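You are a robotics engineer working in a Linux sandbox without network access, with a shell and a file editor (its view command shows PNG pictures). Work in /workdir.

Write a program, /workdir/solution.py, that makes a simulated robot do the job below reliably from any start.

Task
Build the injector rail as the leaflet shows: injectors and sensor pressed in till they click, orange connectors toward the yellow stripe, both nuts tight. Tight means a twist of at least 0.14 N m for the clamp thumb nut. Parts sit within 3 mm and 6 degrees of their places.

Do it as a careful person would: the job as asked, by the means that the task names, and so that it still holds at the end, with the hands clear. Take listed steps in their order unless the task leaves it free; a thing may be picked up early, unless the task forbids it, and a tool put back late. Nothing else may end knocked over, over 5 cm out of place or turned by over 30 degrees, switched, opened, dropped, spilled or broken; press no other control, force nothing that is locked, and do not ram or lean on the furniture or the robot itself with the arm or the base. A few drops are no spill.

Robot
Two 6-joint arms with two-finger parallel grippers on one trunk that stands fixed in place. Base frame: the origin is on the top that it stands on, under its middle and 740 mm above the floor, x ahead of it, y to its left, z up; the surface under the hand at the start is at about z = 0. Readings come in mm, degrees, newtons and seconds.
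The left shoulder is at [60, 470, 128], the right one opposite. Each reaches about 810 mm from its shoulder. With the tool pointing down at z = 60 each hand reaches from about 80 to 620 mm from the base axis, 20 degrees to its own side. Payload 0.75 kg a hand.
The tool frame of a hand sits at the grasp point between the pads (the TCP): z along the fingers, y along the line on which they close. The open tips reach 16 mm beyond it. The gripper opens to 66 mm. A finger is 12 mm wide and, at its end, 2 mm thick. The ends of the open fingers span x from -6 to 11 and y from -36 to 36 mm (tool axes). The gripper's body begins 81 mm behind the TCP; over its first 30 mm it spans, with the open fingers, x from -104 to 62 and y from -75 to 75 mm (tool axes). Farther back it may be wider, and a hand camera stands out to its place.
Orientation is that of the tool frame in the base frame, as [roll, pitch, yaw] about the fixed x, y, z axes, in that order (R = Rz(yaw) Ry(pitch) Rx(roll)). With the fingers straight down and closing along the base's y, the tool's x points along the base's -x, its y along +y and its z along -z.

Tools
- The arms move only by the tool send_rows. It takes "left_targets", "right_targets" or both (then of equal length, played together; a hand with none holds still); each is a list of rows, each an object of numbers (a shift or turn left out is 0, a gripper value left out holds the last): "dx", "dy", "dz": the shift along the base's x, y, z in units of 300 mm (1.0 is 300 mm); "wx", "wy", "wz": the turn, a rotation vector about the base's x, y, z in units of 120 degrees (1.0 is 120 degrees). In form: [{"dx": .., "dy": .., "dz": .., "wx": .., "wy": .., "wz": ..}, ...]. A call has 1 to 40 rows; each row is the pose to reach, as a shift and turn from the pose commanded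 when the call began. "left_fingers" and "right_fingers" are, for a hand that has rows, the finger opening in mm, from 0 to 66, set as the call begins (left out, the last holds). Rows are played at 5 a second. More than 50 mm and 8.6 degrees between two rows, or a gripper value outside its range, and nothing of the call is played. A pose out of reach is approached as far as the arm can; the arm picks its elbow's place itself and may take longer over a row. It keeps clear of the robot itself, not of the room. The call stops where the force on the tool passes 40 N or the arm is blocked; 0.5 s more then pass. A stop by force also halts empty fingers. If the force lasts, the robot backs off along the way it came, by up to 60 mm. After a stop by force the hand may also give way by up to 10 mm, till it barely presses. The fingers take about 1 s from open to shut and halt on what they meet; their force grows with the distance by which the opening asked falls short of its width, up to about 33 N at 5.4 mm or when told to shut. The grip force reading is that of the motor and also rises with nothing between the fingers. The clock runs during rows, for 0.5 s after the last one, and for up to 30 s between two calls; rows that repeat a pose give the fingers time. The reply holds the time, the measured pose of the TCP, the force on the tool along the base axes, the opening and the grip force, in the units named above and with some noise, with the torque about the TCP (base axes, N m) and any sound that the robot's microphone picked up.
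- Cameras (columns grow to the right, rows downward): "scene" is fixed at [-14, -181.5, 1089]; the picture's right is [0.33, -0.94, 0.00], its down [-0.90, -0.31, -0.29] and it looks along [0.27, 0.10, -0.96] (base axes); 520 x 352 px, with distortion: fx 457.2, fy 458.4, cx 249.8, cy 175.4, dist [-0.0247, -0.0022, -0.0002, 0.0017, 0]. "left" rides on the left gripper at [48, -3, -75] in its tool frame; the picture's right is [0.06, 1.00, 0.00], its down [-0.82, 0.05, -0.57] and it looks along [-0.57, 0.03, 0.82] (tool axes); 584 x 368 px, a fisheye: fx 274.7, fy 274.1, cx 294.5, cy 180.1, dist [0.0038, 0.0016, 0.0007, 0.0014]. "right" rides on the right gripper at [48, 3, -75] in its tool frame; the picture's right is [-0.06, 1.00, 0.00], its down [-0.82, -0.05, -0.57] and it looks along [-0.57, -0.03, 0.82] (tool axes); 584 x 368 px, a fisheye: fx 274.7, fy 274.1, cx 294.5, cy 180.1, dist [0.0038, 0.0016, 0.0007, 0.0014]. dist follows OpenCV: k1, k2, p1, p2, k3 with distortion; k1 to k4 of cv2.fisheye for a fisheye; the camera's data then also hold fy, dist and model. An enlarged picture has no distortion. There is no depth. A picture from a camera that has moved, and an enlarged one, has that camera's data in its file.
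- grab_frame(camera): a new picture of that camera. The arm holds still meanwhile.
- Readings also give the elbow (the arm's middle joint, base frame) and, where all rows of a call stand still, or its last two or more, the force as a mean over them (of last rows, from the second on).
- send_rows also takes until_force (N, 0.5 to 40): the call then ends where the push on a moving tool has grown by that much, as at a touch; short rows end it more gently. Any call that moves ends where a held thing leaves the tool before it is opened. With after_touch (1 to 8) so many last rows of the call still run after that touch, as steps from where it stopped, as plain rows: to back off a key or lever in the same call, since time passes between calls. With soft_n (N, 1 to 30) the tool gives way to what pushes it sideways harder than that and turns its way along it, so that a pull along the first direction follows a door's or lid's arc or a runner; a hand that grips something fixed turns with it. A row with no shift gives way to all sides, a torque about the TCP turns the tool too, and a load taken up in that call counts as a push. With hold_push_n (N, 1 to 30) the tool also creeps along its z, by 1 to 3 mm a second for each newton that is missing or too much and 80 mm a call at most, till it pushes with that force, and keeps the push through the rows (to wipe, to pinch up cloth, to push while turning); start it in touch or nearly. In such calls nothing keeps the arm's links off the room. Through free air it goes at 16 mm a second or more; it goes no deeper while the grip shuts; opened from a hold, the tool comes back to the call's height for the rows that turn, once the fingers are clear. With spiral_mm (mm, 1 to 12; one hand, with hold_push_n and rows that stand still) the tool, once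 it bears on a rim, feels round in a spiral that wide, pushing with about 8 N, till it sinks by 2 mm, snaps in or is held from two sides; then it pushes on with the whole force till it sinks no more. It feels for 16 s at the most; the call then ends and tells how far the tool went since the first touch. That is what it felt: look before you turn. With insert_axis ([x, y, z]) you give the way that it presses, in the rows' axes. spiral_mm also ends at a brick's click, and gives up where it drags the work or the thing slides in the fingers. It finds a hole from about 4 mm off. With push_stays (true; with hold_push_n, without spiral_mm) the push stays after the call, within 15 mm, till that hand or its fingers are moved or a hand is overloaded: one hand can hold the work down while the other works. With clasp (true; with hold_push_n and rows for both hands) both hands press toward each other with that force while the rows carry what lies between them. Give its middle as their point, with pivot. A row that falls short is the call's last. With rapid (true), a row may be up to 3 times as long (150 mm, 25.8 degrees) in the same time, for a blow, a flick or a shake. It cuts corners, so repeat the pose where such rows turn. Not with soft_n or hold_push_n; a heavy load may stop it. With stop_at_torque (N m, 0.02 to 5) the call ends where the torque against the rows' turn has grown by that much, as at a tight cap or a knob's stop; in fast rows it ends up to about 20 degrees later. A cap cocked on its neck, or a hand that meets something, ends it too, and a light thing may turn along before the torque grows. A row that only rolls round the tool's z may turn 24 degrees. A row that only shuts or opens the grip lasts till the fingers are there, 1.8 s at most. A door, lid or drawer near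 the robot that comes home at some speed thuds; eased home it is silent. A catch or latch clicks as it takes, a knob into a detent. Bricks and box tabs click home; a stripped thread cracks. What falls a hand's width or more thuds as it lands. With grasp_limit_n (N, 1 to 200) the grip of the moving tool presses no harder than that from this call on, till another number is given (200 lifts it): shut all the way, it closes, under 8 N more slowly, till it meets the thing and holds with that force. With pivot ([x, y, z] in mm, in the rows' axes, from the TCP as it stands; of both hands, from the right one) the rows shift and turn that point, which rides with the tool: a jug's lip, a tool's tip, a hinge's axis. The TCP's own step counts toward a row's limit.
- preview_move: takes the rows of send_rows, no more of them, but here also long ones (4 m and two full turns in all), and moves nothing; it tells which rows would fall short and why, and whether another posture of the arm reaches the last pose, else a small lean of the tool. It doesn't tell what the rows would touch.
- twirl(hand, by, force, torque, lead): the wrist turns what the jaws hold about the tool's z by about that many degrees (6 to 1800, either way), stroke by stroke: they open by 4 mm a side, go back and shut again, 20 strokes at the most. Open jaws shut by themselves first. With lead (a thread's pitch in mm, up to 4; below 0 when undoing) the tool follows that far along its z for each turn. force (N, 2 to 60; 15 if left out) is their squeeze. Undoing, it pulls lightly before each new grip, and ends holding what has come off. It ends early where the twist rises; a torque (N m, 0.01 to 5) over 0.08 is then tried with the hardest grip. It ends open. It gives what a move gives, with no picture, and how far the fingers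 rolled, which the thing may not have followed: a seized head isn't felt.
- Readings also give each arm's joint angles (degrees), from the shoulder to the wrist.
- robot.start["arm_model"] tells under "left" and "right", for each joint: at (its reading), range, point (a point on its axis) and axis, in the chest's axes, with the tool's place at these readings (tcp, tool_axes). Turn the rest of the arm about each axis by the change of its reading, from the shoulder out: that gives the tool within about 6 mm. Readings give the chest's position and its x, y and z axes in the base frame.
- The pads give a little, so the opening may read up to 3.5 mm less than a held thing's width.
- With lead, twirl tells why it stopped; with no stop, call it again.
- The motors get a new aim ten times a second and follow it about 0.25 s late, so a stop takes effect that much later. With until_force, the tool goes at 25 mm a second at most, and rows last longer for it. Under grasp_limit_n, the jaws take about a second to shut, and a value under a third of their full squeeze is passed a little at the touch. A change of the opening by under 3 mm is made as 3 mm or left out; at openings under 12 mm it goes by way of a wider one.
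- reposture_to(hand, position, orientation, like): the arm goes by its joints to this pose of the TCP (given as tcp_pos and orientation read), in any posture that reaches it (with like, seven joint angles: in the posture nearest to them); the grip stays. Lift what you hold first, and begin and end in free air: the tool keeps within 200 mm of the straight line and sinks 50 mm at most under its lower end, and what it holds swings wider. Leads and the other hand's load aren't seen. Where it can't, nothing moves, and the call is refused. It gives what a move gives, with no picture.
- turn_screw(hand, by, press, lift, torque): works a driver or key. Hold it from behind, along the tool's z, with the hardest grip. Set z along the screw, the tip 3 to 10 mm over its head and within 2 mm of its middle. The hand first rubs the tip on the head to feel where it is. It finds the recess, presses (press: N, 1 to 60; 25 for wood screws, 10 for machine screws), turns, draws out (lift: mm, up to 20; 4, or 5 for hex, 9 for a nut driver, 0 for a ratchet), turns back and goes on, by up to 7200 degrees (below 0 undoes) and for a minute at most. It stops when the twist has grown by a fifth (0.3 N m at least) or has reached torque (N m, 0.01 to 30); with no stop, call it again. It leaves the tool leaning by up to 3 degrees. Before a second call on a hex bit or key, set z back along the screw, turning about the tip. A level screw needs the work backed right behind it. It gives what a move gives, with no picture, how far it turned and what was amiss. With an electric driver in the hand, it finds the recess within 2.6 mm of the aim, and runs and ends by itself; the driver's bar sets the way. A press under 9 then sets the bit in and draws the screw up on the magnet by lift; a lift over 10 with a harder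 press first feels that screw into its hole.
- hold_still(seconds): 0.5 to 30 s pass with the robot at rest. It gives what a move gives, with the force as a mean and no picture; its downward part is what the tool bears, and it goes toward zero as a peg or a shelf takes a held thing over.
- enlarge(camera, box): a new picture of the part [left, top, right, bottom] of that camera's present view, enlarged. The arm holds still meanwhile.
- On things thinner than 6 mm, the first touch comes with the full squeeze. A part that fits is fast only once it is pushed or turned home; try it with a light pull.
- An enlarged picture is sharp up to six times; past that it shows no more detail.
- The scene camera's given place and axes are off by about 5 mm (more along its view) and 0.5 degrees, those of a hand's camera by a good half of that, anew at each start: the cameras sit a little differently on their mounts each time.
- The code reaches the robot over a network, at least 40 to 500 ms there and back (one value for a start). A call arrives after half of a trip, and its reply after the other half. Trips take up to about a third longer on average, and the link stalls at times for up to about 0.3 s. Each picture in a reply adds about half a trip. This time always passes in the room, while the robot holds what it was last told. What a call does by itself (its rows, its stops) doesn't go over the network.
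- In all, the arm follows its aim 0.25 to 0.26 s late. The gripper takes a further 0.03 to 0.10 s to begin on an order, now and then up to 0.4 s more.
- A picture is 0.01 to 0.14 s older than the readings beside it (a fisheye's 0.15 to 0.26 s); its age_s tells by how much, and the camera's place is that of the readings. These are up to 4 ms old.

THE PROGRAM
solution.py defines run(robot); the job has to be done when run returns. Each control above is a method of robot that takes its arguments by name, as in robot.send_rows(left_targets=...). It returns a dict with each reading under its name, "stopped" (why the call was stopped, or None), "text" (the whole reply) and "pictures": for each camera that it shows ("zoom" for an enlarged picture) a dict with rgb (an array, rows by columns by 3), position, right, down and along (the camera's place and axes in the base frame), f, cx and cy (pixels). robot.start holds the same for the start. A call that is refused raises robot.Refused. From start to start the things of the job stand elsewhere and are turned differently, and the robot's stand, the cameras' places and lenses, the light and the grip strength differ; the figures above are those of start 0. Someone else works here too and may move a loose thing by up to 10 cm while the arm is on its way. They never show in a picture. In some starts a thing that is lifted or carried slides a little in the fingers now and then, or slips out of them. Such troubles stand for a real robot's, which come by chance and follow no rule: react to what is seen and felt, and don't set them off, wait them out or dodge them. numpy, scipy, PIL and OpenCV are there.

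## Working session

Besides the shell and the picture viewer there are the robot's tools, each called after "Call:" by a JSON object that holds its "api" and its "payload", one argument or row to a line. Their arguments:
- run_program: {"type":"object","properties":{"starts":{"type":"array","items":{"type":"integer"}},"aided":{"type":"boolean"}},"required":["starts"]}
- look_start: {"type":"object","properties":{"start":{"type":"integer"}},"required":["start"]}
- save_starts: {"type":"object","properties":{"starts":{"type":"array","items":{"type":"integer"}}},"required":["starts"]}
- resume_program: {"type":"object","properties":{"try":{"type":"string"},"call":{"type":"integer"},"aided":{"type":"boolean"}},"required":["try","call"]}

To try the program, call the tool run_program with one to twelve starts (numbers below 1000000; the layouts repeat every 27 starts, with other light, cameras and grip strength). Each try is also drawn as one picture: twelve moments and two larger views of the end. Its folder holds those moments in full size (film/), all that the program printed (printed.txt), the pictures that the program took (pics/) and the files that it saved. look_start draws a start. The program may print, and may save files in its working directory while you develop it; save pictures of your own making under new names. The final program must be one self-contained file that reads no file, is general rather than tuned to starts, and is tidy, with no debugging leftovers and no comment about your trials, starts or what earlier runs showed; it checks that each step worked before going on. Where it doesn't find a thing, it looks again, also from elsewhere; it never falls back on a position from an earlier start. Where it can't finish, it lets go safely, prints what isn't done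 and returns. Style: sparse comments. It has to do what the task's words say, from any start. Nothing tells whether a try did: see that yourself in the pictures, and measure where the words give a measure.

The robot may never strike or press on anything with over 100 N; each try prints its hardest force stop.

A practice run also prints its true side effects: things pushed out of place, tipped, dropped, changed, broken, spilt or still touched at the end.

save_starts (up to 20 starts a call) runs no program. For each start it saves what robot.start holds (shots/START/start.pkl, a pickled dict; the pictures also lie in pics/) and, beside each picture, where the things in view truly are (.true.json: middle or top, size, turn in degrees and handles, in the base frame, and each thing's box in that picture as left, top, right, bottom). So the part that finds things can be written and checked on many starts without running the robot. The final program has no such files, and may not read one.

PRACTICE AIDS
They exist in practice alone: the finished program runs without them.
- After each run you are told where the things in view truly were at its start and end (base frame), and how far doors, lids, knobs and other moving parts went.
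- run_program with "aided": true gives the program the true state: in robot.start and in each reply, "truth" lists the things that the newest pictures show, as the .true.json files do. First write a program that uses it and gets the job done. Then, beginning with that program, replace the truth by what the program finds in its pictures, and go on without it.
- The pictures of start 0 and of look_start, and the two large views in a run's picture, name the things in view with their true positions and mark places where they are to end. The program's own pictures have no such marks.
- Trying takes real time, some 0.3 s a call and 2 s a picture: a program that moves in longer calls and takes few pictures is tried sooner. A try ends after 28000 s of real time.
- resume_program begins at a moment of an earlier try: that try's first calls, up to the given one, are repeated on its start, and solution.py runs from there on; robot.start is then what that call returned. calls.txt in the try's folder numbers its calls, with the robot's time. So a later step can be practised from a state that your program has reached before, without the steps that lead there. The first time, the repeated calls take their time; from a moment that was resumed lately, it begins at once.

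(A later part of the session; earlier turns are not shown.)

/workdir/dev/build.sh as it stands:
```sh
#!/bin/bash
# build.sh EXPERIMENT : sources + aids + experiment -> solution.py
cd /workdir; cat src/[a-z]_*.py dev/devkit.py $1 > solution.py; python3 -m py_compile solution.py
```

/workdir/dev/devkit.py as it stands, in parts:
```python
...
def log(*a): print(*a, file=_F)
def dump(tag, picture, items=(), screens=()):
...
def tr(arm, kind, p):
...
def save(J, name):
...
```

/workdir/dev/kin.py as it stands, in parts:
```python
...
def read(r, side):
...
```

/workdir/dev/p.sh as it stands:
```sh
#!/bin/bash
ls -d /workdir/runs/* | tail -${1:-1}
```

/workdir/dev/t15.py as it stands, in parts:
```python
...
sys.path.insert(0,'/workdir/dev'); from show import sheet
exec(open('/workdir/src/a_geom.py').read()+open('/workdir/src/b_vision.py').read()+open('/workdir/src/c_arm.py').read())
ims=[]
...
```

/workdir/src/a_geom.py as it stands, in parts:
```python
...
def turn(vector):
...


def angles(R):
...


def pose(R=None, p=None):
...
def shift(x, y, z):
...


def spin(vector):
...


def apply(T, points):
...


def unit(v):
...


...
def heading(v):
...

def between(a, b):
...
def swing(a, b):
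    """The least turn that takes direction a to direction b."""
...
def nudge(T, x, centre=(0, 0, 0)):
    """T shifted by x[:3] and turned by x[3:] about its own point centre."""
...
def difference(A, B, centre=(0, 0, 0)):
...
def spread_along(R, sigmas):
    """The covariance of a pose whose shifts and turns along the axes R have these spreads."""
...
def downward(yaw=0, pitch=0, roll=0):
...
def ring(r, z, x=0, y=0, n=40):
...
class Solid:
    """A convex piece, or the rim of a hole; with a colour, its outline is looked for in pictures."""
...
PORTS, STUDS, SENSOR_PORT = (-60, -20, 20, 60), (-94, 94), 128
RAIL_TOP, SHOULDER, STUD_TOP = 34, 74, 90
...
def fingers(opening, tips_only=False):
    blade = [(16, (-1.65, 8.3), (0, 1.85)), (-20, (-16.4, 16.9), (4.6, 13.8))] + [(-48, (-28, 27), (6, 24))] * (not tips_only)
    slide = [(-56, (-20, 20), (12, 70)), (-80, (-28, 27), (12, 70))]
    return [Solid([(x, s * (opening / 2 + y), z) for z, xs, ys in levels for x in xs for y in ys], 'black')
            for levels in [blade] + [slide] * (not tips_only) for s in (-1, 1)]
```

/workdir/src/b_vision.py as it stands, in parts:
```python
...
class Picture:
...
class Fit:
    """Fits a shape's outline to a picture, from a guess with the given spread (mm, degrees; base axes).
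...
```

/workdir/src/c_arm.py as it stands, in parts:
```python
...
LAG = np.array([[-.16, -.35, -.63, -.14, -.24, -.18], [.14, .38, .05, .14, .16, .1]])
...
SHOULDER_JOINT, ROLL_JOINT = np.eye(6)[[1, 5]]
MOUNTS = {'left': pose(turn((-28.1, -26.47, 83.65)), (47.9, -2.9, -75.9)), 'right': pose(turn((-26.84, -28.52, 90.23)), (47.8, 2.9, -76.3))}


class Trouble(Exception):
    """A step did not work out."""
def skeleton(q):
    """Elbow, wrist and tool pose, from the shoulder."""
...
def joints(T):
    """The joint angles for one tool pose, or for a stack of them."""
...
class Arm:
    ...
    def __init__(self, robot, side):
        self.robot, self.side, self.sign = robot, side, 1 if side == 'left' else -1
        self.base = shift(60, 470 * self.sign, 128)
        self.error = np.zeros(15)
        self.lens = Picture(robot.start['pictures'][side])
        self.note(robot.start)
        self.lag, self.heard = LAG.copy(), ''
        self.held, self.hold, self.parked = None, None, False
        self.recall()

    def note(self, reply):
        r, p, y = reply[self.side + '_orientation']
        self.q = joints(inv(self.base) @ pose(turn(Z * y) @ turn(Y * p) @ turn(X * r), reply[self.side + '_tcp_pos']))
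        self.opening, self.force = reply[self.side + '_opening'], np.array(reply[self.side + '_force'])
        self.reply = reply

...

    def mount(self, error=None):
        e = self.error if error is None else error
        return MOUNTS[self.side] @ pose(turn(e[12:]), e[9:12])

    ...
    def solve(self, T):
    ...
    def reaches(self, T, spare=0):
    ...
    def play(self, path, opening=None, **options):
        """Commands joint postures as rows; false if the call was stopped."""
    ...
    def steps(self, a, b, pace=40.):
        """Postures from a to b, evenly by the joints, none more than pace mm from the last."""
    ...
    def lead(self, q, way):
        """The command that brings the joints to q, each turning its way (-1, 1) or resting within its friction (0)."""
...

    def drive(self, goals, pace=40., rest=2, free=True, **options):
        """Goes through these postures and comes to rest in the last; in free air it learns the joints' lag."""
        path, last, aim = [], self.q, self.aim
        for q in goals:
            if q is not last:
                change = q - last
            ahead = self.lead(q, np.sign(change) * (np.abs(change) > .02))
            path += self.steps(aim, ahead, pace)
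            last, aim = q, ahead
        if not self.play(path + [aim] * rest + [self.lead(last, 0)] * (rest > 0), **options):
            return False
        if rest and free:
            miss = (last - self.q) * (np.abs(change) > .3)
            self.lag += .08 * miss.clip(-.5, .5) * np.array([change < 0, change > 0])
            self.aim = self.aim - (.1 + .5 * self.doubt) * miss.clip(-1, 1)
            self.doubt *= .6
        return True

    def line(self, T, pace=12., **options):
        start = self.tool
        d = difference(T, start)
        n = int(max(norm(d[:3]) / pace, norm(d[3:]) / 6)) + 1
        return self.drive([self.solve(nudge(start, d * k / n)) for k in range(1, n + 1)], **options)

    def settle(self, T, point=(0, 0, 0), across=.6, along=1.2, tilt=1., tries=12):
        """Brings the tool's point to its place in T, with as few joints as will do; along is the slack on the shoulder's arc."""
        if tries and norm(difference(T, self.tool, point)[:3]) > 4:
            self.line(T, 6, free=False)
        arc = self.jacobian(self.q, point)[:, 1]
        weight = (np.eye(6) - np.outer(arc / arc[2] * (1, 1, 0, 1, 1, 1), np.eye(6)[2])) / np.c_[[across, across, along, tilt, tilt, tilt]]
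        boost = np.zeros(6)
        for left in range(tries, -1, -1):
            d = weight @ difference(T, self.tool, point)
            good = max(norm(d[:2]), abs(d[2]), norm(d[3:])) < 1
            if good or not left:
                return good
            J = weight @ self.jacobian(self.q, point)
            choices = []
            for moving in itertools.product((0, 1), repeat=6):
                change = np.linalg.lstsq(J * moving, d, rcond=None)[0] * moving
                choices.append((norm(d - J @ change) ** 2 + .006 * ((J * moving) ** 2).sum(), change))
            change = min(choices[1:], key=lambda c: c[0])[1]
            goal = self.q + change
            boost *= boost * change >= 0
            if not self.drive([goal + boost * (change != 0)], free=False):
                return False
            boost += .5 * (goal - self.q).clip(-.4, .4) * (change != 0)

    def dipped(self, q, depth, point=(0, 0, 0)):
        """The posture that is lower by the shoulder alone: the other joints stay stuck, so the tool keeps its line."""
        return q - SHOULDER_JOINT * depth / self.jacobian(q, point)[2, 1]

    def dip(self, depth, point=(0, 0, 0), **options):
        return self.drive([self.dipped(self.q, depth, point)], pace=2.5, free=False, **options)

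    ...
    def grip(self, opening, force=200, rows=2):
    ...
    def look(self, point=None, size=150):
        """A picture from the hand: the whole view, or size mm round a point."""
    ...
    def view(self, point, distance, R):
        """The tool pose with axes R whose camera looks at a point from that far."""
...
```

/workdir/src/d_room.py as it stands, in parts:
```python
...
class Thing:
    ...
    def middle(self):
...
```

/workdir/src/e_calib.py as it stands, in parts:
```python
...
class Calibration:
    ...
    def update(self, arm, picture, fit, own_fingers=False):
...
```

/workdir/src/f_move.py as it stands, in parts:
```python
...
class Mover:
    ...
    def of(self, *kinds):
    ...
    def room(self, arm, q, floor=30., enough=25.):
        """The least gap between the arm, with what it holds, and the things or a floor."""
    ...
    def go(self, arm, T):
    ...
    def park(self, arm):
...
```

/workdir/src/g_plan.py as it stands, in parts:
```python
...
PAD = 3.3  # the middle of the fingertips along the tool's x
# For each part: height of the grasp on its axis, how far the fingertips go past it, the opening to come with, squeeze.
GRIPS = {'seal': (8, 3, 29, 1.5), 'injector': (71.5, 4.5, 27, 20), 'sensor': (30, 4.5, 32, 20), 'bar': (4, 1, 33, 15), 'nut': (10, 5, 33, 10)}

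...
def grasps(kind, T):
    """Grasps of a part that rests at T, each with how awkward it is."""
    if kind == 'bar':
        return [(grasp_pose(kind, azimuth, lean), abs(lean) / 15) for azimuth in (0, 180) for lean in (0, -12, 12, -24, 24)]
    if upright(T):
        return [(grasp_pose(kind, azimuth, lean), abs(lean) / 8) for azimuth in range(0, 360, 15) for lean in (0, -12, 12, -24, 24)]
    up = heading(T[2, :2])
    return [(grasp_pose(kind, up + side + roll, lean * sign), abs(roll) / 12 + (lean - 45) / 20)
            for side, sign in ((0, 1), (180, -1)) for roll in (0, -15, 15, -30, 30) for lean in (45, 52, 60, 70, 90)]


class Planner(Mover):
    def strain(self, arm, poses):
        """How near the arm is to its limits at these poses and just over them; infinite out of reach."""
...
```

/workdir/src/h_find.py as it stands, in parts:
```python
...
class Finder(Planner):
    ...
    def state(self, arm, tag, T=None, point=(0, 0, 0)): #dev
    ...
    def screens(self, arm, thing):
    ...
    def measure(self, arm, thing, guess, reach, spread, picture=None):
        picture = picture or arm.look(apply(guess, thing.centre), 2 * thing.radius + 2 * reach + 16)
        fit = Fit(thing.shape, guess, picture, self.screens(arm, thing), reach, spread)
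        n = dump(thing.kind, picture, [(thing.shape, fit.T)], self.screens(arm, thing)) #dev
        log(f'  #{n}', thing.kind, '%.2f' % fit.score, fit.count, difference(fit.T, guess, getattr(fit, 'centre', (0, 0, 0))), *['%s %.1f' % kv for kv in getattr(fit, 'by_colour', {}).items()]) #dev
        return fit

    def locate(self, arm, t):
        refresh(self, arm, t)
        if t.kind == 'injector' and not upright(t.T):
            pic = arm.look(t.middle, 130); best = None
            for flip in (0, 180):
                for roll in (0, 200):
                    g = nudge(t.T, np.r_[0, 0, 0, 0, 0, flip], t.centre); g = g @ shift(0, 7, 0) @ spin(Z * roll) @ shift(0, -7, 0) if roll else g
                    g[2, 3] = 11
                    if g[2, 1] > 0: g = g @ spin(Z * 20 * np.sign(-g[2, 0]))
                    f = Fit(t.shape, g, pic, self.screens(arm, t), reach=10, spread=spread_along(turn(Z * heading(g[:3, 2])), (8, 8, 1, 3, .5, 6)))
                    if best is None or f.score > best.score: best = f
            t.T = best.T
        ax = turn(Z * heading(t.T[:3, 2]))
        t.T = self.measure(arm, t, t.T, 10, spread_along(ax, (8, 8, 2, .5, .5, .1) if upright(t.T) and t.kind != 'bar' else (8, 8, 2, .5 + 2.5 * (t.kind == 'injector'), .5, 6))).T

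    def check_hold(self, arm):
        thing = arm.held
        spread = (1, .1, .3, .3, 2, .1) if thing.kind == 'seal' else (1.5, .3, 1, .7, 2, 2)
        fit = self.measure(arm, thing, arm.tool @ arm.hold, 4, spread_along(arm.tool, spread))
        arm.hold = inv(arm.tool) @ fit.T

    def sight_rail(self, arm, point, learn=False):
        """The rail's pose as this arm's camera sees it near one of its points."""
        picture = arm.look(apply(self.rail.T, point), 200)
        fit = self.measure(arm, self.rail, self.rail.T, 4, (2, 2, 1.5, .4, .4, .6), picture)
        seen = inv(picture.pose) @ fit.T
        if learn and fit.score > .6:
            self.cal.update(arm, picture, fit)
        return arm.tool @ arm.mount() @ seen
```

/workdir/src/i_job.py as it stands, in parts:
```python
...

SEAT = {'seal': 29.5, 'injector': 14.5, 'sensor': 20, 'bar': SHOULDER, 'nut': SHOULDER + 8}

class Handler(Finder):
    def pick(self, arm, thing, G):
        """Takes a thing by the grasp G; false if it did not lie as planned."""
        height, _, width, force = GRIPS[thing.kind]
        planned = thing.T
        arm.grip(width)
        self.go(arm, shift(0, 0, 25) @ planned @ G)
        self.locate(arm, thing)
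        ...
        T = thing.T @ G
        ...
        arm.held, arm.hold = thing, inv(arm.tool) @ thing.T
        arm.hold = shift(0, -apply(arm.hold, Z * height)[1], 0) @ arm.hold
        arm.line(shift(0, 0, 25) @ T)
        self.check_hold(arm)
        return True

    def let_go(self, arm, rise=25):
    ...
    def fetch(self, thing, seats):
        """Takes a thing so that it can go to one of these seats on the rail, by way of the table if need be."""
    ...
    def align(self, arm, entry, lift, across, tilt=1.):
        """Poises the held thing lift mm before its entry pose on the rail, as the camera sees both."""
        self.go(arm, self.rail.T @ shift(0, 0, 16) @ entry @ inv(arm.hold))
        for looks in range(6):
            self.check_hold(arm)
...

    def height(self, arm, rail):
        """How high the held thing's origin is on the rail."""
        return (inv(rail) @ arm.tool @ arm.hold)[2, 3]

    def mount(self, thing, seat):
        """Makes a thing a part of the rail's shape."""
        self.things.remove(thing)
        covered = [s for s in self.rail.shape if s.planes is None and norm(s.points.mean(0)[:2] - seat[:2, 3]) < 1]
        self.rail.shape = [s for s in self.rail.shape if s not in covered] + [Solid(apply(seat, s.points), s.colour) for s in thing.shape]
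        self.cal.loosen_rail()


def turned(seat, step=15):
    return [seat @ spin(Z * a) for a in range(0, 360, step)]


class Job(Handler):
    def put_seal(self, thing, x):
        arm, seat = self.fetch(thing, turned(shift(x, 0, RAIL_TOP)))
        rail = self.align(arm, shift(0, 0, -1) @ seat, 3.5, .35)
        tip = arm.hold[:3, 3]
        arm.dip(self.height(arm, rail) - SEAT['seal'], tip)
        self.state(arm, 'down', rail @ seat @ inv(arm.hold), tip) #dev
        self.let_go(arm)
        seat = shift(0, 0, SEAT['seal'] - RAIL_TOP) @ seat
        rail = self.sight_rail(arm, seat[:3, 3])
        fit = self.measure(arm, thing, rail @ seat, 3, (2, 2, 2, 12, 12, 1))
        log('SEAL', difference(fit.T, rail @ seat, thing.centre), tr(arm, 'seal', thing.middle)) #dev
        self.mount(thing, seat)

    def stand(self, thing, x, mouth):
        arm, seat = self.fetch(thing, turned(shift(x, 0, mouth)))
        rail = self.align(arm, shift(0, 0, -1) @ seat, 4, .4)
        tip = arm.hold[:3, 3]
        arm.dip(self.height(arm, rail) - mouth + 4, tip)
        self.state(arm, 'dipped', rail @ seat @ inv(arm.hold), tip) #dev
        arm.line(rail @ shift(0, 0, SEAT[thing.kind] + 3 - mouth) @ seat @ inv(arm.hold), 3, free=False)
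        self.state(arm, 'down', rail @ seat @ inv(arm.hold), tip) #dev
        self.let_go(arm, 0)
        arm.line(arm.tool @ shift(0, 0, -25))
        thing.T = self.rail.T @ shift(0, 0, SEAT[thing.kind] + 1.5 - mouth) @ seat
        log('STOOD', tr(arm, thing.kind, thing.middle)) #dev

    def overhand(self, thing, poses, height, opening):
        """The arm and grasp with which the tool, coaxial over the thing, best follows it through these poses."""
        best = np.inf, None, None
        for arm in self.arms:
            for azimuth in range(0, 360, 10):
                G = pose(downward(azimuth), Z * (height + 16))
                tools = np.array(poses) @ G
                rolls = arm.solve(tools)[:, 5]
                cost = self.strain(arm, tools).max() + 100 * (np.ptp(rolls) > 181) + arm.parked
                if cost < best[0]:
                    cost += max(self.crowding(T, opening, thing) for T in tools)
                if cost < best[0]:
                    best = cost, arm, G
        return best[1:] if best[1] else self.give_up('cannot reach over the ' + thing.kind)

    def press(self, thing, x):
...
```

View /workdir/view/a.png

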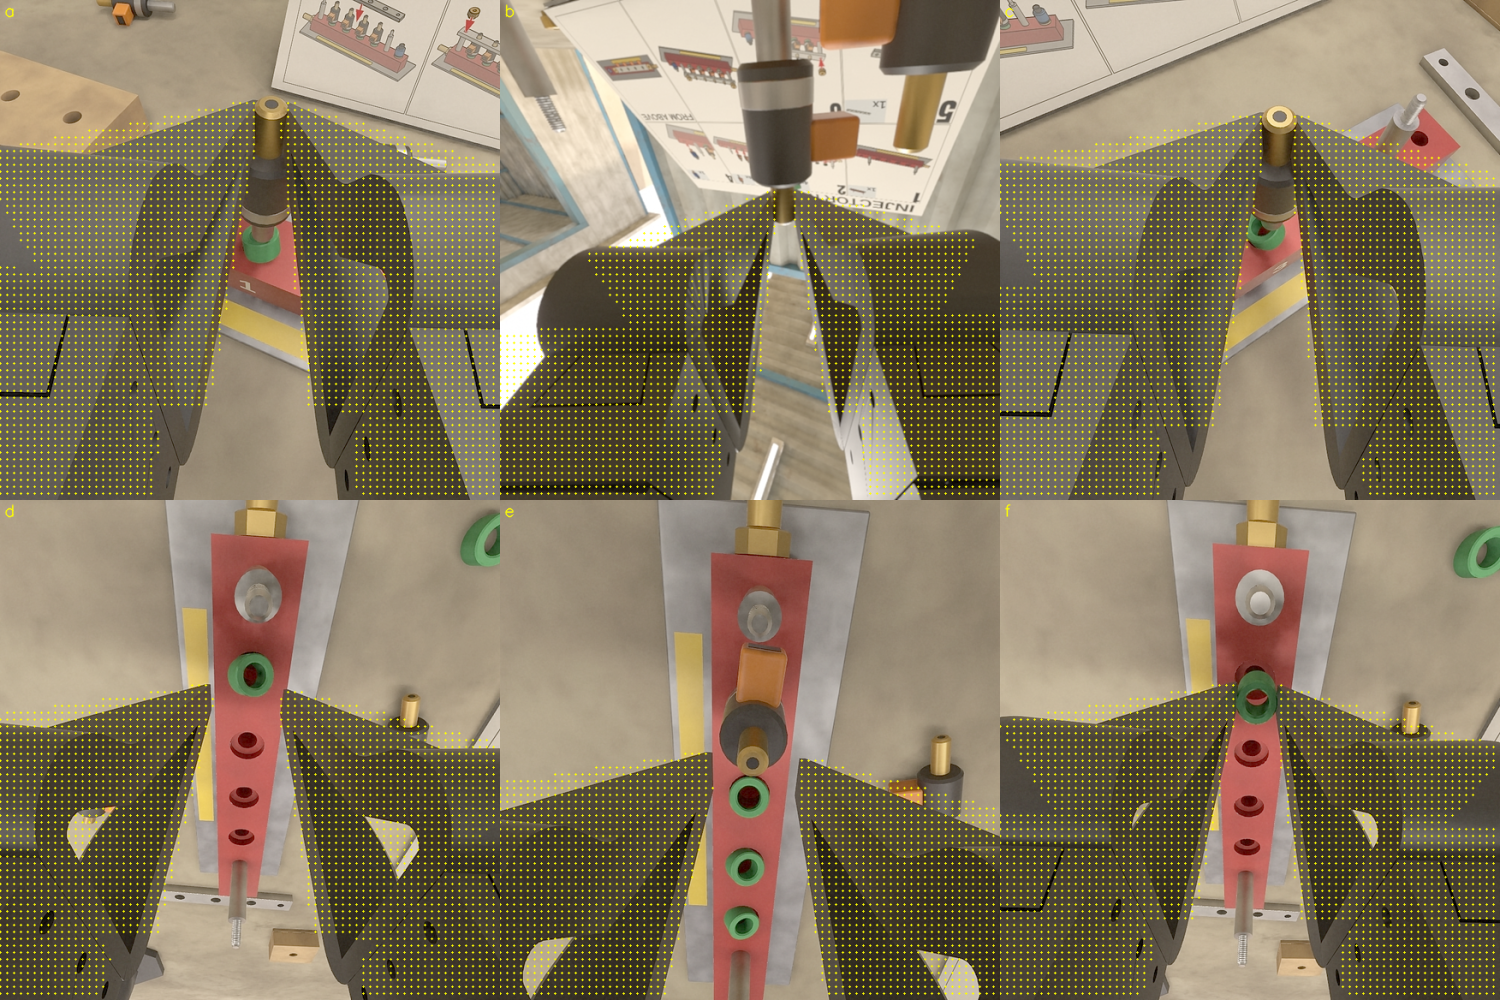

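```bash
cd /workdir; python3 - <<'E'
s=open('src/a_geom.py').read()
s=s.replace("(-48, (-28, 27), (6, 24))","(-48, (-28, 27), (6, 29))").replace("[(-56, (-20, 20), (12, 70)), (-80, (-28, 27), (12, 70))]","[(-52, (-28, 10), (8, 70)), (-80, (-28, 27), (8, 70))]")
open('src/a_geom.py','w').write(s)
s=open('src/c_arm.py').read()
s=s.replace('''MOUNTS = {'left': pose(turn((-28.1, -26.47, 83.65)), (47.9, -2.9, -75.9)), 'right': pose(turn((-26.84, -28.52, 90.23)), (47.8, 2.9, -76.3))}
''','')
s=s.replace('''        self.note(robot.start)
''','''        self.note(robot.start)
        self.bracket = inv(self.tool) @ self.lens.given
''')
s=s.replace("MOUNTS[self.side]","self.bracket")
a=s.index("    def drive("); b=s.index("    def line(")
s=s[:a]+'''    def drive(self, goals, pace=40., learn=.12, **options):
        """Goes through these postures and comes to rest in the last; from its miss it learns the joints' lag."""
        path, last, aim = [], self.q, self.aim
        for q in goals:
            if q is not last:
                way = np.sign(q - last) * (np.abs(q - last) > .02)
            ahead = self.lead(q, way)
            path += self.steps(aim, ahead, pace)
            last, aim = q, ahead
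        if not self.play(path + [aim, aim, self.lead(last, 0)], **options):
            return False
        miss = (last - self.q).clip(-.7, .7) * np.abs(way)
        self.lag = (self.lag + learn * miss * np.array([way < 0, way > 0])).clip(LAG - .9, LAG + .9)
        if learn:
            self.aim, self.doubt = self.aim - .5 * self.doubt * miss, .6 * self.doubt
        return True

'''+s[b:]
s=s.replace("self.line(T, 6, free=False)","self.line(T, 6)")
s=s.replace("        boost = np.zeros(6)\n","")
a=s.index("            goal = self.q + change"); b=s.index("    def dipped(")
s=s[:a]+'''            if not self.drive([self.q + change], learn=.4):
                return False

'''+s[b:]
s=s.replace("pace=2.5, free=False, **options","pace=2.5, learn=0, **options")
open('src/c_arm.py','w').write(s)

s=open('src/i_job.py').read()
a=s.index("    def height(self"); b=s.index("    def mount(self")
s=s[:a]+'''    def height(self, arm, rail):
        """How high the held thing's origin is on the rail."""
        return (inv(rail) @ arm.tool @ arm.hold)[2, 3]

    def lower(self, arm, rail, goal):
        """Dips the held thing to a height on the rail, or till it bears on something; gives what is left to go."""
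        free, extra = arm.force[2], 0
        for _ in range(5):
            left = self.height(arm, rail) - goal
            if left < .7 or arm.force[2] - free > 4.5:
                break
            arm.dip(left + extra, arm.hold[:3, 3])
            self.state(arm, 'lower %.1f -> %.1f' % (left, self.height(arm, rail) - goal)) #dev
            if self.height(arm, rail) - goal > .7:
                extra += 1.2
                aim = arm.lead(arm.dipped(arm.q, extra, arm.hold[:3, 3]), SHOULDER_JOINT)
                arm.play([aim] * 2)
        return self.height(arm, rail) - goal

'''+s[b:]
a=s.index("class Job(")
s=s[:a]+'''class Job(Handler):
    def put_seal(self, thing, x):
        arm, seat = self.fetch(thing, turned(shift(x, 0, RAIL_TOP)))
        rail = self.align(arm, shift(0, 0, -1) @ seat, 3.5, .45)
        self.lower(arm, rail, SEAT['seal'] + .5)
        self.state(arm, 'down', rail @ seat @ inv(arm.hold), arm.hold[:3, 3]) #dev
        self.let_go(arm)
        seat = shift(0, 0, SEAT['seal'] - RAIL_TOP) @ seat
        for _ in range(4):
            rail = self.sight_rail(arm, seat[:3, 3])
            picture = arm.look(apply(rail @ seat, thing.centre), 50)
            guesses = [seat] + [nudge(seat, np.r_[0, 0, 2, 25 * a], thing.centre) for a in ring(1, 0, n=6)]
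            thing.T = max((self.measure(arm, thing, rail @ S, 2.5, (1.5, 1.5, 1.5, 10, 10, .1), picture) for S in guesses), key=lambda f: f.score).T
            found = inv(rail) @ thing.T
            log('SEAL', difference(found, seat, thing.centre), tr(arm, 'seal', thing.middle)) #dev
            if between(found[:3, 2], Z) < 8:
                return self.mount(thing, seat)
            lean = heading(found[:3, 2])
            tools = [rail @ pose(downward(lean + side), (x, 0, RAIL_TOP + 17)) @ shift(-PAD, 0, 0) for side in (90, 270)]
            T = min(tools, key=lambda T: self.strain(arm, T) + abs(arm.solve(T) - arm.q)[5] / 180)
            arm.grip(30)
            self.go(arm, shift(0, 0, 20) @ T)
            arm.line(shift(0, 0, 3) @ T, 5)
            arm.settle(T, (0, 0, 16), .5, .8)
            arm.grip(0, 1, 6)
            self.state(arm, 'righting', T) #dev
            arm.grip(26, rows=3)
            arm.line(shift(0, 0, 25) @ T)
        raise Trouble('a seal does not sit in its port')

    def stand(self, thing, x, mouth):
        arm, seat = self.fetch(thing, turned(shift(x, 0, mouth)))
        for across, along in ((0, 0), (1.2, 0), (-1.2, 0), (0, 1.2), (0, -1.2)):
            side = (seat @ inv(arm.hold))[:3, 1]
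            entry = shift(*(across * np.cross(side, Z) + along * side - Z)) @ seat
            rail = self.align(arm, entry, 4, .5)
            left = self.lower(arm, rail, mouth - 6)
            self.state(arm, 'dipped', rail @ seat @ inv(arm.hold), arm.hold[:3, 3]) #dev
            if left < 2:
                break
            arm.line(shift(0, 0, 8) @ arm.tool)
        else:
            raise Trouble('the %s does not enter its port' % thing.kind)
        arm.line(rail @ shift(0, 0, SEAT[thing.kind] + 4 - mouth) @ seat @ inv(arm.hold), 3, learn=0)
        self.state(arm, 'down', rail @ seat @ inv(arm.hold), arm.hold[:3, 3]) #dev
        self.let_go(arm, 0)
        arm.line(arm.tool @ shift(0, 0, -25))
        thing.T = self.rail.T @ shift(0, 0, SEAT[thing.kind] + 1.5 - mouth) @ seat
        log('STOOD', tr(arm, thing.kind, thing.middle)) #dev

'''+s[s.index("    def overhand("):]
s=s.replace("free=False","learn=0")
s=s.replace("""        arm.hold = shift(0, -apply(arm.hold, Z * height)[1], 0) @ arm.hold
""","""        arm.hold = nudge(arm.hold, np.r_[0, -apply(arm.hold, Z * height)[1], 0, angles(swing(arm.hold[:3, 2], arm.hold[:3, 2] * (1, 0, 1)))], Z * height)
""")
s=s.replace("'seal': 29.5, 'injector': 14.5, 'sensor': 20,","'seal': 29.5, 'injector': 13.5, 'sensor': 21,")
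s=s.replace("""            self.check_hold(arm)
            rail = self.sight_rail""","""            if looks == 0:
                self.check_hold(arm)
            rail = self.sight_rail""")
s=s.replace("""        self.go(arm, self.rail.T @ shift(0, 0, 16) @ entry @ inv(arm.hold))
""","""        over = self.rail.T @ shift(0, 0, 14) @ entry @ inv(arm.hold)
        arm.line(over) if norm(difference(over, arm.tool)) < 20 else self.go(arm, over)
""")
open('src/i_job.py','w').write(s)
s=open('src/g_plan.py').read()
s=s.replace("'seal': (8, 3, 29, 1.5)","'seal': (8, 3, 29, 1)")
s=s.replace("abs(roll) / 12 + (lean - 45) / 20)","abs(roll) / 12 + (lean - 45) / 20 + (sign * SIGHT < 0 and kind == 'injector') * lean / 40)").replace("sign * SIGHT < 0","sign > 0")
open('src/g_plan.py','w').write(s)

s=open('src/h_find.py').read()
a=s.index("    def check_hold("); b=s.index("    def sight_rail(")
s=s[:a]+'''    def check_hold(self, arm):
        """Measures how the thing sits in the fingers, between whose pads it can only slide and swivel."""
        thing, shape = arm.held, arm.held.shape
        if thing.kind == 'seal':
            squash = inv(arm.hold) @ np.diag([1, min(1, (arm.opening + .5) / 18), 1, 1]) @ arm.hold
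            shape = [Solid(apply(squash, s.points), s.colour) for s in shape]
        picture = arm.look(apply(arm.tool @ arm.hold, thing.centre), 2 * thing.radius + 24)
        grasp = Z * GRIPS[thing.kind][0]
        fit = Fit(shape, arm.tool @ arm.hold, picture, self.screens(arm, thing), 3, spread_along(arm.tool, (1, .001, .5, .001, .15, .001)), grasp)
        n = dump(thing.kind, picture, [(shape, fit.T)], self.screens(arm, thing)) #dev
        log(f'  #{n} hold', '%.2f' % fit.score, fit.count, difference(inv(arm.tool) @ fit.T, arm.hold, grasp), *['%s %.1f' % kv for kv in getattr(fit, 'by_colour', {}).items()]) #dev
        arm.hold = inv(arm.tool) @ fit.T

    def calibrate(self, arm):
        """Finds the arm's errors from the sight of its fingertips, and of the rail from several sides."""
        picture = arm.look(apply(arm.tool, (0, 0, 5)), 110)
        T = arm.tool
        for reach in (8, 1.5):
            fit = Fit(fingers(arm.opening, True), T, picture, reach=reach, spread=(4, 4, 4, .3, .3, .3))
            T = fit.T
        log(arm.side, 'fingers', fit.score, self.cal.update(arm, picture, fit, True), arm.error[9:]) #dev
        point = apply(self.rail.T, (15, 0, 20))
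        outward, reach = (point - arm.base[:3, 3]) * (1, 1, 0), 30
        for yaw, pitch, roll, distance in ((0, 15, 0, 330), (0, -15, 0, 230), (70, 10, -20, 250), (140, 25, 0, 230), (-70, 10, 20, 250), (-140, 25, 0, 230)):
            for back in range(0, 300, 20):
                T = shift(*-back * unit(outward)) @ arm.view(point, distance, downward(heading(outward) + yaw, pitch, roll))
                T[2, 3] = max(T[2, 3], 135)
                if arm.reaches(T, 4) and self.room(arm, arm.solve(T)) >= 25:
                    break
            else:
                continue
            self.go(arm, T)
            picture = arm.look(point, 330)
            T = self.rail.T
            for reach in (reach, 2.5):
                fit = Fit(self.rail.shape, T, picture, self.screens(arm, self.rail), reach, (15, 15, 15, 4, 4, 4))
                T = fit.T
            miss = difference(fit.T, self.rail.T) #dev
            used = fit.score > .6 and self.cal.update(arm, picture, fit)
            reach = 12 if used else 30
            log(f'  #{dump("cal", picture, [(self.rail.shape, fit.T)], self.screens(arm, self.rail))}', back, '%.2f' % fit.score, fit.count, miss, used) #dev
        log(arm.error, self.cal.x[30:]) #dev

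'''+s[b:]
s=s.replace("(8, 8, 2, .5 + 2.5","(8, 8, .3, .5 + 2.5").replace("if best is None or f.score > best.score: best = f","f.rank = f.score + getattr(f, 'by_colour', {}).get('orange', 0)\n                    if best is None or f.rank > best.rank: best = f")
s=s.replace("""        picture = picture or arm.look(apply(guess, thing.centre), 2 * thing.radius + 2 * reach + 16)
""","""        quiet = picture is not None and thing.kind == 'seal' #dev
        picture = picture or arm.look(apply(guess, thing.centre), 2 * thing.radius + 2 * reach + 16)
""").replace("""        n = dump(thing.kind, picture, [(thing.shape, fit.T)]""","""        if quiet: return fit #dev
        n = dump(thing.kind, picture, [(thing.shape, fit.T)]""")
open('src/h_find.py','w').write(s)
E
cat > dev/x2.py <<'E'
def run(robot):
    J = Job(robot)
    for a in J.arms: J.park(a)
    for a in J.arms: J.calibrate(a)
    for x in PORTS: J.put_seal(min(J.of('seal'), key=lambda t: t.middle[1]), x)
    save(J, 'seals')
    for x in PORTS:
        t = min(J.of('injector'), key=lambda t: t.middle[1]); J.stand(t, x, 40.5); J.press(t, x)
    t = J.of('sensor')[0]; J.stand(t, 128, 34); J.press(t, 128)
    save(J, 'sensor')
E
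python3 - <<'E'
exec(open('/workdir/src/a_geom.py').read()+open('/workdir/src/b_vision.py').read()+open('/workdir/src/c_arm.py').read()+open('/workdir/src/d_room.py').read()+open('/workdir/src/f_move.py').read()+open('/workdir/src/g_plan.py').read())
T=spin(Y*90)
for G,c in grasps('injector',T)[::25]: print(c, 'tool x (camera side) along part axis:', G[2,0].round(2))
E
dev/build.sh dev/x2.py
```

```text
1.125 tool x (camera side) along part axis: 0.71
0.0 tool x (camera side) along part axis: -0.71
```

```bash
cd /workdir; sed -i 's/(sign > 0 and kind/(sign < 0 and kind/' src/g_plan.py; dev/build.sh dev/x2.py
```

```text
(no output)
```

Call:
{"api": "run_program", "payload": {
  "starts": [15],
  "aided": true
}}

```text
start 15: the program crashed; ended at 332 s after 218 calls; force stops 0; side effects: none; picture: runs/029_start15/film.png
truly, at the start (base frame, mm): injector rail body middle [280.0, -42.0, 45.0], turned -90.0 degrees; injector seal middle [89.0, 207.0, 6.0], turned 158.0 degrees; injector seal middle [400.0, 319.0, 6.0], turned 29.0 degrees; injector seal middle [194.0, 39.0, 6.0], turned 57.0 degrees; injector seal middle [379.0, 84.0, 6.0], turned -118.0 degrees; clamp bar middle [236.0, -240.0, 4.0], turned -5.0 degrees; gas injector middle [221.0, 241.0, 10.0], turned 170.0 degrees; gas injector middle [375.0, -25.0, 10.0], turned -164.0 degrees; gas injector middle [476.0, 249.0, 10.0], turned -163.0 degrees; gas injector middle [177.0, -76.0, 10.0], turned -24.0 degrees; clamp thumb nut middle [466.0, -371.0, 8.0], turned 101.0 degrees; clamp thumb nut middle [174.0, -148.0, 8.0], turned -41.0 degrees; pressure sensor middle [87.0, -228.0, 11.0], turned 112.0 degrees; injector block middle [315.0, 250.0, 16.0], turned -90.0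 degrees; leaflet middle [529.0, -125.0, 133.0], turned -88.0 degrees; sensor block middle [360.0, -360.0, 10.0], turned -90.0 degrees
truly, at the end (base frame, mm): injector rail body middle [280.0, -43.0, 45.0], turned -90.0 degrees; injector seal middle [89.0, 207.0, 6.0], turned 158.0 degrees; injector seal middle [400.0, 319.0, 6.0], turned 29.0 degrees; injector seal middle [280.0, 30.0, 35.0], turned -88.0 degrees; injector seal middle [280.0, -11.0, 37.0], turned -107.0 degrees; clamp bar middle [236.0, -240.0, 4.0], turned -5.0 degrees; gas injector middle [221.0, 241.0, 10.0], turned 170.0 degrees; gas injector middle [375.0, -25.0, 10.0], turned -164.0 degrees; gas injector middle [476.0, 249.0, 10.0], turned -163.0 degrees; gas injector middle [177.0, -76.0, 10.0], turned -24.0 degrees; clamp thumb nut middle [466.0, -371.0, 8.0], turned 101.0 degrees; clamp thumb nut middle [174.0, -148.0, 8.0], turned -41.0 degrees; pressure sensor middle [87.0, -228.0, 11.0], turned 112.0 degrees; leaflet middle [529.0, -125.0, 133.0], turned -88.0 degrees; injector block middle [315.0, 250.0, 16.0], turned -90.0 degrees; sensor block middle [360.0, -360.0, 10.0], turned -90.0 degrees
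Traceback (most recent call last):
  File "solution.py", line 1134, in run
    for x in PORTS: J.put_seal(min(J.of('seal'), key=lambda t: t.middle[1]), x)
                    ~~~~~~~~~~^^^^^^^^^^^^^^^^^^^^^^^^^^^^^^^^^^^^^^^^^^^^^^^^^
  File "solution.py", line 1009, in put_seal
    raise Trouble('a seal does not sit in its port')
<run_path>.Trouble: a seal does not sit in its port
```

```bash
cd /workdir; cat $(dev/p.sh)/out.txt | grep -v " rail \| at \[\|gripped\|push" | cut -c1-150 | head -150
```

```text
left fingers 0.7663551401869159 True [ 2.54  2.14  2.47 -0.07  0.09 -0.08]
  #1 40 0.95 331 [11.41 21.28 -3.62  3.32  0.1   0.61] True
  #2 0 0.98 362 [-2.6  -1.18  0.94  0.24  0.4  -0.01] True
  #3 140 0.99 87 [-0.87  0.49  0.84 -0.12  1.68 -0.14] True
  #4 0 0.99 293 [-0.22  1.57  0.73  0.29 -0.41  0.06] True
  #5 120 0.91 85 [-0.68 -0.43 -0.9   0.23  0.   -0.03] True
  #6 0 0.77 211 [ 1.09 -0.57  0.26  0.39 -0.42  0.1 ] True
[-0.06 -0.16  0.01 -1.74 -2.79  1.03 -0.11  0.15 -0.32  2.46  2.4   2.38  0.02 -0.   -0.15] [284.01 -34.82   0.01 -90.7 ]
right fingers 0.7366071428571429 True [-0.77 -0.04 -0.22 -0.05 -0.02 -0.02]
  #7 0 0.96 342 [-4.22  3.94 -2.02 -0.38  0.14  0.66] True
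  #8 0 0.99 377 [ 0.21  0.85 -0.34 -0.31  0.25 -0.12] True
  #9 20 0.94 258 [ 0.25 -0.54  0.71  0.01  0.55  0.05] True
  #10 0 0.73 135 [ 0.45  1.09  0.15 -0.08 -0.52  0.17] True
  #11 40 0.93 203 [ 0.18 -0.61 -0.81 -0.11 -0.55 -0.06] True
  #12 0 0.99 284 [-0.05  0.64  0.65  0.14 -0.48 -0.11] True
[-0.54 -0.19  0.12 -0.21 -0.16 -0.09  0.05 -0.78  0.24 -0.82 -0.12 -0.45 -0.25 -0.   -0.01] [285.84 -32.93   0.   -90.52]
plan seal direct left 1.7 [194.   39.    5.5] [ -72.57   27.01   92.58    1.71   63.33 -130.47] [ 0.  0. -1.] -> [286.39  27.07  34.  ] [-63.28  33.57
moved
  #13 seal 1.00 154 [ 5.65 -2.57  1.19 -0.18  0.06 -0.  ] green 1.0 lit green 1.0
  replan [12.64 65.42  1.19 -0.18  0.06 -0.  ]
plan seal direct left 1.7 [206.64 104.42   6.69] [ -67.85   17.74  107.76    1.56   57.27 -125.66] [-0. -0. -1.] -> [286.39  27.07  34.  ] [-63.28  33
  #14 seal 1.00 180 [ 0.01  0.75 -0.8  -0.16 -0.09  0.  ] green 1.0 lit green 1.0
  #15 hold 0.81 147 [-0.74 -0.   -0.03  0.    0.    0.  ] green 0.9 lit green 0.6
  #16 hold 0.88 163 [ 0.15 -0.   -0.27  0.    0.01  0.  ] green 0.9 lit green 0.8
  t104 align [-1.62  0.98 12.05  0.1   0.03  0.04] F [-0.9  3.4 -0.7] open 16.3 1.4 
  t111 align [ 0.48 -1.63  0.06 -0.02 -0.44 -0.04] F [-0.6  0.1 -1.8] open 16.3 1.7 
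  t128 align [ 0.2  -1.71  0.01 -0.8  -0.92  0.  ] F [ 0.5 -2.1 -0.4] open 16.3 1.2 
  t136 align [ 0.1  -0.73 -0.18 -0.   -0.83  0.01] F [ 1.1 -1.3 -0.7] open 16.3 1.6 
  t139 align [ 0.73 -1.18  0.71 -0.01 -1.   -0.04] F [ 1.  -1.2 -0.2] open 16.3 1.7 
  t156 align [ 0.65 -1.15  0.06 -0.26 -1.24  0.25] F [ 1.4 -1.7 -0.3] open 16.3 1.5 
  t175 lower 6.5 -> 1.5  F [-0.1 -0.1  0.5] open 16.3 0.7 
  t177 lower 1.1 -> 0.5  F [ 0.7 -3.4  2.5] open 16.3 1.9 
  t177 down [ 0.4   0.71 -3.47  0.29 -0.92 -0.11] F [ 0.7 -3.4  2.5] open 16.3 1.9 
SEAL [ -0.65  -0.05   2.12   7.15 -11.66   2.59] ([280.0, 30.0, 37.0], -90.0, 16)
  t195 righting [-0.3   0.16  1.1   0.24 -0.03  0.08] F [-2.5  2.5 -0.3] open 15.2 2.8 
SEAL [ 0.62  0.42 -0.22  0.96  0.57  0.  ] ([280.0, 30.0, 35.0], -88.0, 0)
plan seal direct left 1.7 [379.   84.    5.5] [-50.94  36.28  76.17   1.57  70.5   66.03] [ 0.  0. -1.] -> [286.77 -13.02  34.  ] [-65.15  41.49  59.9
  #25 seal 1.00 182 [ 7.   -3.68  1.07  0.31 -0.    0.  ] green 1.0 lit green 1.0
  #26 hold 0.68 129 [ 1.17 -0.    0.07  0.    0.01 -0.  ] green 0.8 lit green 0.5
  #27 hold 0.78 148 [ 0.15 -0.   -0.27  0.    0.01 -0.  ] green 0.8 lit green 0.7
  t217 align [ 1.78  0.52 10.91  0.3   0.06  0.21] F [0.  0.6 0. ] open 16.7 1.3 
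  t222 align [ 0.74 -1.97 -0.38 -0.23 -0.09 -0.08] F [-1.6  0.7 -1.1] open 16.7 1.0 
  t225 align [ 0.38 -1.25  0.94  0.05 -0.   -0.09] F [ 0.1 -1.9 -0.5] open 16.7 1.5 
  t228 align [ 0.05 -1.14  0.25  0.23  0.17 -0.05] F [ 3.4 -7.2  0.5] open 16.7 1.0 
  t235 align [ 0.81 -2.02  0.2   0.04  0.03 -0.01] F [-0.9  1.3 -2. ] open 16.7 1.1 
  t245 align [ 0.77 -0.99  0.58 -0.01 -0.13 -0.  ] F [ 1.3 -4.   0.1] open 16.7 1.3 
  t255 lower 5.8 -> 0.7  F [-3.5  6.3 -0.6] open 16.7 1.2 
  t255 down [-0.17  0.26 -3.33  0.08 -0.06  0.05] F [-3.5  6.3 -0.6] open 16.7 1.2 
SEAL [ -0.45   0.09   2.68   3.18 -28.47  -3.71] ([280.0, -10.0, 37.0], -91.0, 28)
  t271 righting [ 0.03  0.03  0.82  0.02  0.26 -0.03] F [-2.3  6.1 -1. ] open 19.4 1.3 
SEAL [  0.15   0.66   2.9    4.71 -30.57  -4.23] ([280.0, -10.0, 37.0], -94.0, 30)
  t286 righting [0.43 0.59 0.57 0.45 0.03 0.19] F [ 2.6 -1.2  1.2] open 17.9 1.1 
SEAL [  0.2    0.27   3.41  -0.41 -25.4   -2.69] ([280.0, -10.0, 37.0], -94.0, 25)
  t310 righting [1.59 0.8  0.07 0.14 0.05 0.22] F [ 3.4 -5.4  2.3] open 17.9 2.0 
SEAL [  0.94  -0.02   4.21  -3.85 -21.61   0.01] ([280.0, -10.0, 37.0], -101.0, 22)
  t329 righting [-0.03  0.63  1.1   0.36 -0.01  0.03] F [-1.   3.1 -0.7] open 17.5 3.0 
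```

```bash
cd /workdir; cat > dev/x3.py <<'E'
def run(robot):
    J = Job(robot)
    for a in J.arms: J.park(a)
    a = J.arms[0]
    for T in (pose(downward(-60), (330, 130, 90)), pose(downward(-90), (286, 20, 120)), pose(downward(30), (286, 20, 120)), pose(downward(-60), (400, 400, 200))):
        J.go(a, T); log('pose', T[:3, 3])
        for k in range(2):
            a.line(nudge(T, np.array([1., 1, -3 * k - 3, 0, 0, 0]))); T0 = a.tool
            r = robot.grab_frame(camera='left'); p = Picture(r['pictures']['left'])
            log('  frame', difference(p.given @ inv(a.bracket), T0), 'left_tcp_pos' in r, r.get('time_s'))
            a.look(apply(T, (0, 0, 0)), 100); log('  zoom ', difference(a.tool, T0))
            a.look(apply(T, (0, 0, 0)), 100); log('  zoom ', difference(a.tool, T0))
            a.note(robot.hold_still(seconds=.5)); log('  still', difference(a.tool, T0))
            a.note(robot.hold_still(seconds=5)); log('  still', difference(a.tool, T0))
E
dev/build.sh dev/x3.py
```

```text
(no output)
```

Call:
{"api": "run_program", "payload": {
  "starts": [15],
  "aided": true
}}

```text
start 15: the program ran to its end; ended at 92 s after 54 calls; force stops 0; side effects: none; picture: runs/030_start15/film.png
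truly, at the start (base frame, mm): injector rail body middle [280.0, -42.0, 45.0], turned -90.0 degrees; injector seal middle [89.0, 207.0, 6.0], turned 158.0 degrees; injector seal middle [400.0, 319.0, 6.0], turned 29.0 degrees; injector seal middle [194.0, 39.0, 6.0], turned 57.0 degrees; injector seal middle [379.0, 84.0, 6.0], turned -118.0 degrees; clamp bar middle [236.0, -240.0, 4.0], turned -5.0 degrees; gas injector middle [221.0, 241.0, 10.0], turned 170.0 degrees; gas injector middle [375.0, -25.0, 10.0], turned -164.0 degrees; gas injector middle [476.0, 249.0, 10.0], turned -163.0 degrees; gas injector middle [177.0, -76.0, 10.0], turned -24.0 degrees; clamp thumb nut middle [466.0, -371.0, 8.0], turned 101.0 degrees; clamp thumb nut middle [174.0, -148.0, 8.0], turned -41.0 degrees; pressure sensor middle [87.0, -228.0, 11.0], turned 112.0 degrees; injector block middle [315.0, 250.0, 16.0], turned -90.0 degrees; leaflet middle [529.0, -125.0, 133.0], turned -88.0 degrees; sensor block middle [360.0, -360.0, 10.0], turned -90.0 degrees
truly, at the end (base frame, mm): injector rail body middle [280.0, -42.0, 45.0], turned -90.0 degrees; injector seal middle [89.0, 207.0, 6.0], turned 158.0 degrees; injector seal middle [400.0, 319.0, 6.0], turned 29.0 degrees; injector seal middle [194.0, 39.0, 6.0], turned 57.0 degrees; injector seal middle [379.0, 84.0, 6.0], turned -118.0 degrees; clamp bar middle [236.0, -240.0, 4.0], turned -5.0 degrees; gas injector middle [221.0, 241.0, 10.0], turned 170.0 degrees; gas injector middle [375.0, -25.0, 10.0], turned -164.0 degrees; gas injector middle [476.0, 249.0, 10.0], turned -163.0 degrees; gas injector middle [177.0, -76.0, 10.0], turned -24.0 degrees; clamp thumb nut middle [466.0, -371.0, 8.0], turned 101.0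 degrees; clamp thumb nut middle [174.0, -148.0, 8.0], turned -41.0 degrees; pressure sensor middle [87.0, -228.0, 11.0], turned 112.0 degrees; injector block middle [315.0, 250.0, 16.0], turned -90.0 degrees; sensor block middle [360.0, -360.0, 10.0], turned -90.0 degrees; hose clip middle [660.0, 470.0, 6.0], turned -90.0 degrees
```

```bash
cd /workdir; cat $(dev/p.sh)/out.txt | cut -c1-150
```

```text
pose [330. 130.  90.]
  frame [ 0.47 -0.61  0.1  -0.01  0.    0.04] False None
  zoom  [ 0.47 -0.61  0.1  -0.01  0.    0.04]
  zoom  [ 0.47 -0.61  0.1  -0.01  0.    0.04]
  still [ 0.   0.1 -0.   0.   0.   0. ]
  still [-0.2  0.4  0.1 -0.  -0.   0.1]
  frame [ 0.59 -0.52  0.22 -0.04 -0.02 -0.07] False None
  zoom  [ 0.59 -0.52  0.32 -0.04 -0.02 -0.07]
  zoom  [ 0.6  -0.53  0.33 -0.04 -0.02 -0.06]
  still [0. 0. 0. 0. 0. 0.]
  still [ 0.3  -0.1   0.3  -0.09 -0.05  0.  ]
pose [286.  20. 120.]
  frame [ 0.58 -1.3   0.28  0.02 -0.07 -0.05] False None
  zoom  [ 0.58 -1.19  0.27  0.03 -0.07 -0.06]
  zoom  [ 0.58 -1.29  0.37  0.03 -0.07 -0.06]
  still [-0.7 -0.2  0.3  0.   0.  -0.1]
  still [-0.9 -0.2  0.7 -0.  -0.1 -0.1]
  frame [ 0.55 -1.28  0.23 -0.05 -0.07 -0.03] False None
  zoom  [ 0.54 -1.18  0.22 -0.04 -0.06 -0.03]
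  zoom  [ 0.54 -1.18  0.32 -0.04 -0.06 -0.03]
  still [-0.1 -0.   0.2  0.   0.   0. ]
  still [-0.3 -0.1  1.1 -0.   0.  -0.1]
pose [286.  20. 120.]
  frame [-0.64  0.33  0.26 -0.05  0.02 -0.03] False None
  zoom  [-0.64  0.34  0.26 -0.04  0.02 -0.03]
  zoom  [-0.74  0.34  0.26 -0.04  0.02 -0.03]
  still [-0.   -0.2   0.5  -0.09 -0.05 -0.  ]
  still [-0.2  -0.9   1.6  -0.17 -0.1  -0.1 ]
  frame [-0.61  0.22 -0.1  -0.05 -0.03  0.03] False None
  zoom  [-0.61  0.22 -0.1  -0.05 -0.03  0.03]
  zoom  [-0.61  0.22 -0.1  -0.05 -0.03  0.03]
  still [ 0.   0.1 -0.   0.   0.   0. ]
  still [0.  0.5 0.1 0.  0.  0. ]
pose [400. 400. 200.]
  frame [ 0.52 -0.4   0.21 -0.01 -0.    0.  ] False None
  zoom  [ 0.52 -0.4   0.21 -0.01 -0.   -0.  ]
  zoom  [ 0.52 -0.4   0.21 -0.01 -0.   -0.  ]
  still [ 0.  -0.1  0.   0.   0.   0. ]
  still [ 0.  -0.1  0.1  0.   0.   0. ]
  frame [ 0.54 -0.61  0.13  0.   -0.06  0.02] False None
  zoom  [ 0.54 -0.61  0.12  0.   -0.06  0.02]
  zoom  [ 0.54 -0.61  0.12  0.   -0.06  0.02]
  still [0. 0. 0. 0. 0. 0.]
  still [ 0.   -0.2   0.1   0.05 -0.09 -0.  ]
```

```bash
cd /workdir; python3 - <<'E'
s=open('src/c_arm.py').read()
s=s.replace("""        self.q = joints(inv(self.base) @ pose(turn(Z * y) @ turn(Y * p) @ turn(X * r), reply[self.side + '_tcp_pos']))
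""","""        self.q = joints(inv(self.base) @ pose(turn(Z * y) @ turn(Y * p) @ turn(X * r), reply[self.side + '_tcp_pos']))
        self.carrier = None
""")
s=s.replace("""        self.q = picture.q = joints(inv(self.base) @ picture.given @ inv(self.bracket))
""","""        if self.carrier is None:
            self.carrier = inv(picture.given) @ self.base @ skeleton(self.q)[2]
        self.q = picture.q = joints(inv(self.base) @ picture.given @ self.carrier)
""")
open('src/c_arm.py','w').write(s)
s=open('src/i_job.py').read()
a=s.index("    def put_seal("); b=s.index("    def stand(")
s=s[:a]+'''    def put_seal(self, thing, x):
        for _ in range(5):
            arm, seat = self.fetch(thing, turned(shift(x, 0, RAIL_TOP)))
            home = thing.T
            rail = self.align(arm, shift(0, 0, -1) @ seat, 3.5, .45)
            self.lower(arm, rail, SEAT['seal'] + .5)
            self.state(arm, 'down', rail @ seat @ inv(arm.hold), arm.hold[:3, 3]) #dev
            self.let_go(arm)
            seat = shift(0, 0, SEAT['seal'] - RAIL_TOP) @ seat
            rail = self.sight_rail(arm, seat[:3, 3])
            picture = arm.look(apply(rail @ seat, thing.centre), 50)
            guesses = [seat] + [nudge(seat, np.r_[0, 0, 2, 25 * a], thing.centre) for a in ring(1, 0, n=6)]
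            thing.T = max((self.measure(arm, thing, rail @ S, 2.5, (1.5, 1.5, 1.5, 10, 10, .1), picture) for S in guesses), key=lambda f: f.score).T
            found = inv(rail) @ thing.T
            log('SEAL', difference(found, seat, thing.centre), tr(arm, 'seal', thing.middle)) #dev
            if between(found[:3, 2], Z) < 8:
                return self.mount(thing, seat)
            lean = heading(found[:3, 2])
            tools = [rail @ pose(downward(lean + side), (*apply(found, thing.centre)[:2], RAIL_TOP + 17.5)) @ shift(-PAD, 0, 0) for side in (0, 180)]
            T = min(tools, key=lambda T: self.strain(arm, T) + abs(arm.solve(T) - arm.q)[5] / 180)
            arm.grip(28)
            self.go(arm, shift(0, 0, 20) @ T)
            arm.line(shift(0, 0, 3) @ T, 5)
            arm.settle(T, (0, 0, 16), .8, .8)
            arm.grip(0, 1, 6)
            self.state(arm, 'taking out', T) #dev
            arm.held, arm.hold = thing, inv(arm.tool) @ thing.T
            arm.line(shift(0, 0, 25) @ T)
            T = shift(*home[:2, 3] - thing.T[:2, 3], 5 - thing.T[2, 3]) @ T
            self.go(arm, shift(0, 0, 20) @ T)
            arm.settle(T, across=5, along=1)
            self.let_go(arm)
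            thing.T = home
            self.locate(arm, thing)
        raise Trouble('a seal does not sit in its port')

'''+s[b:]
open('src/i_job.py','w').write(s)
E
dev/build.sh dev/x2.py
```

```text
(no output)
```

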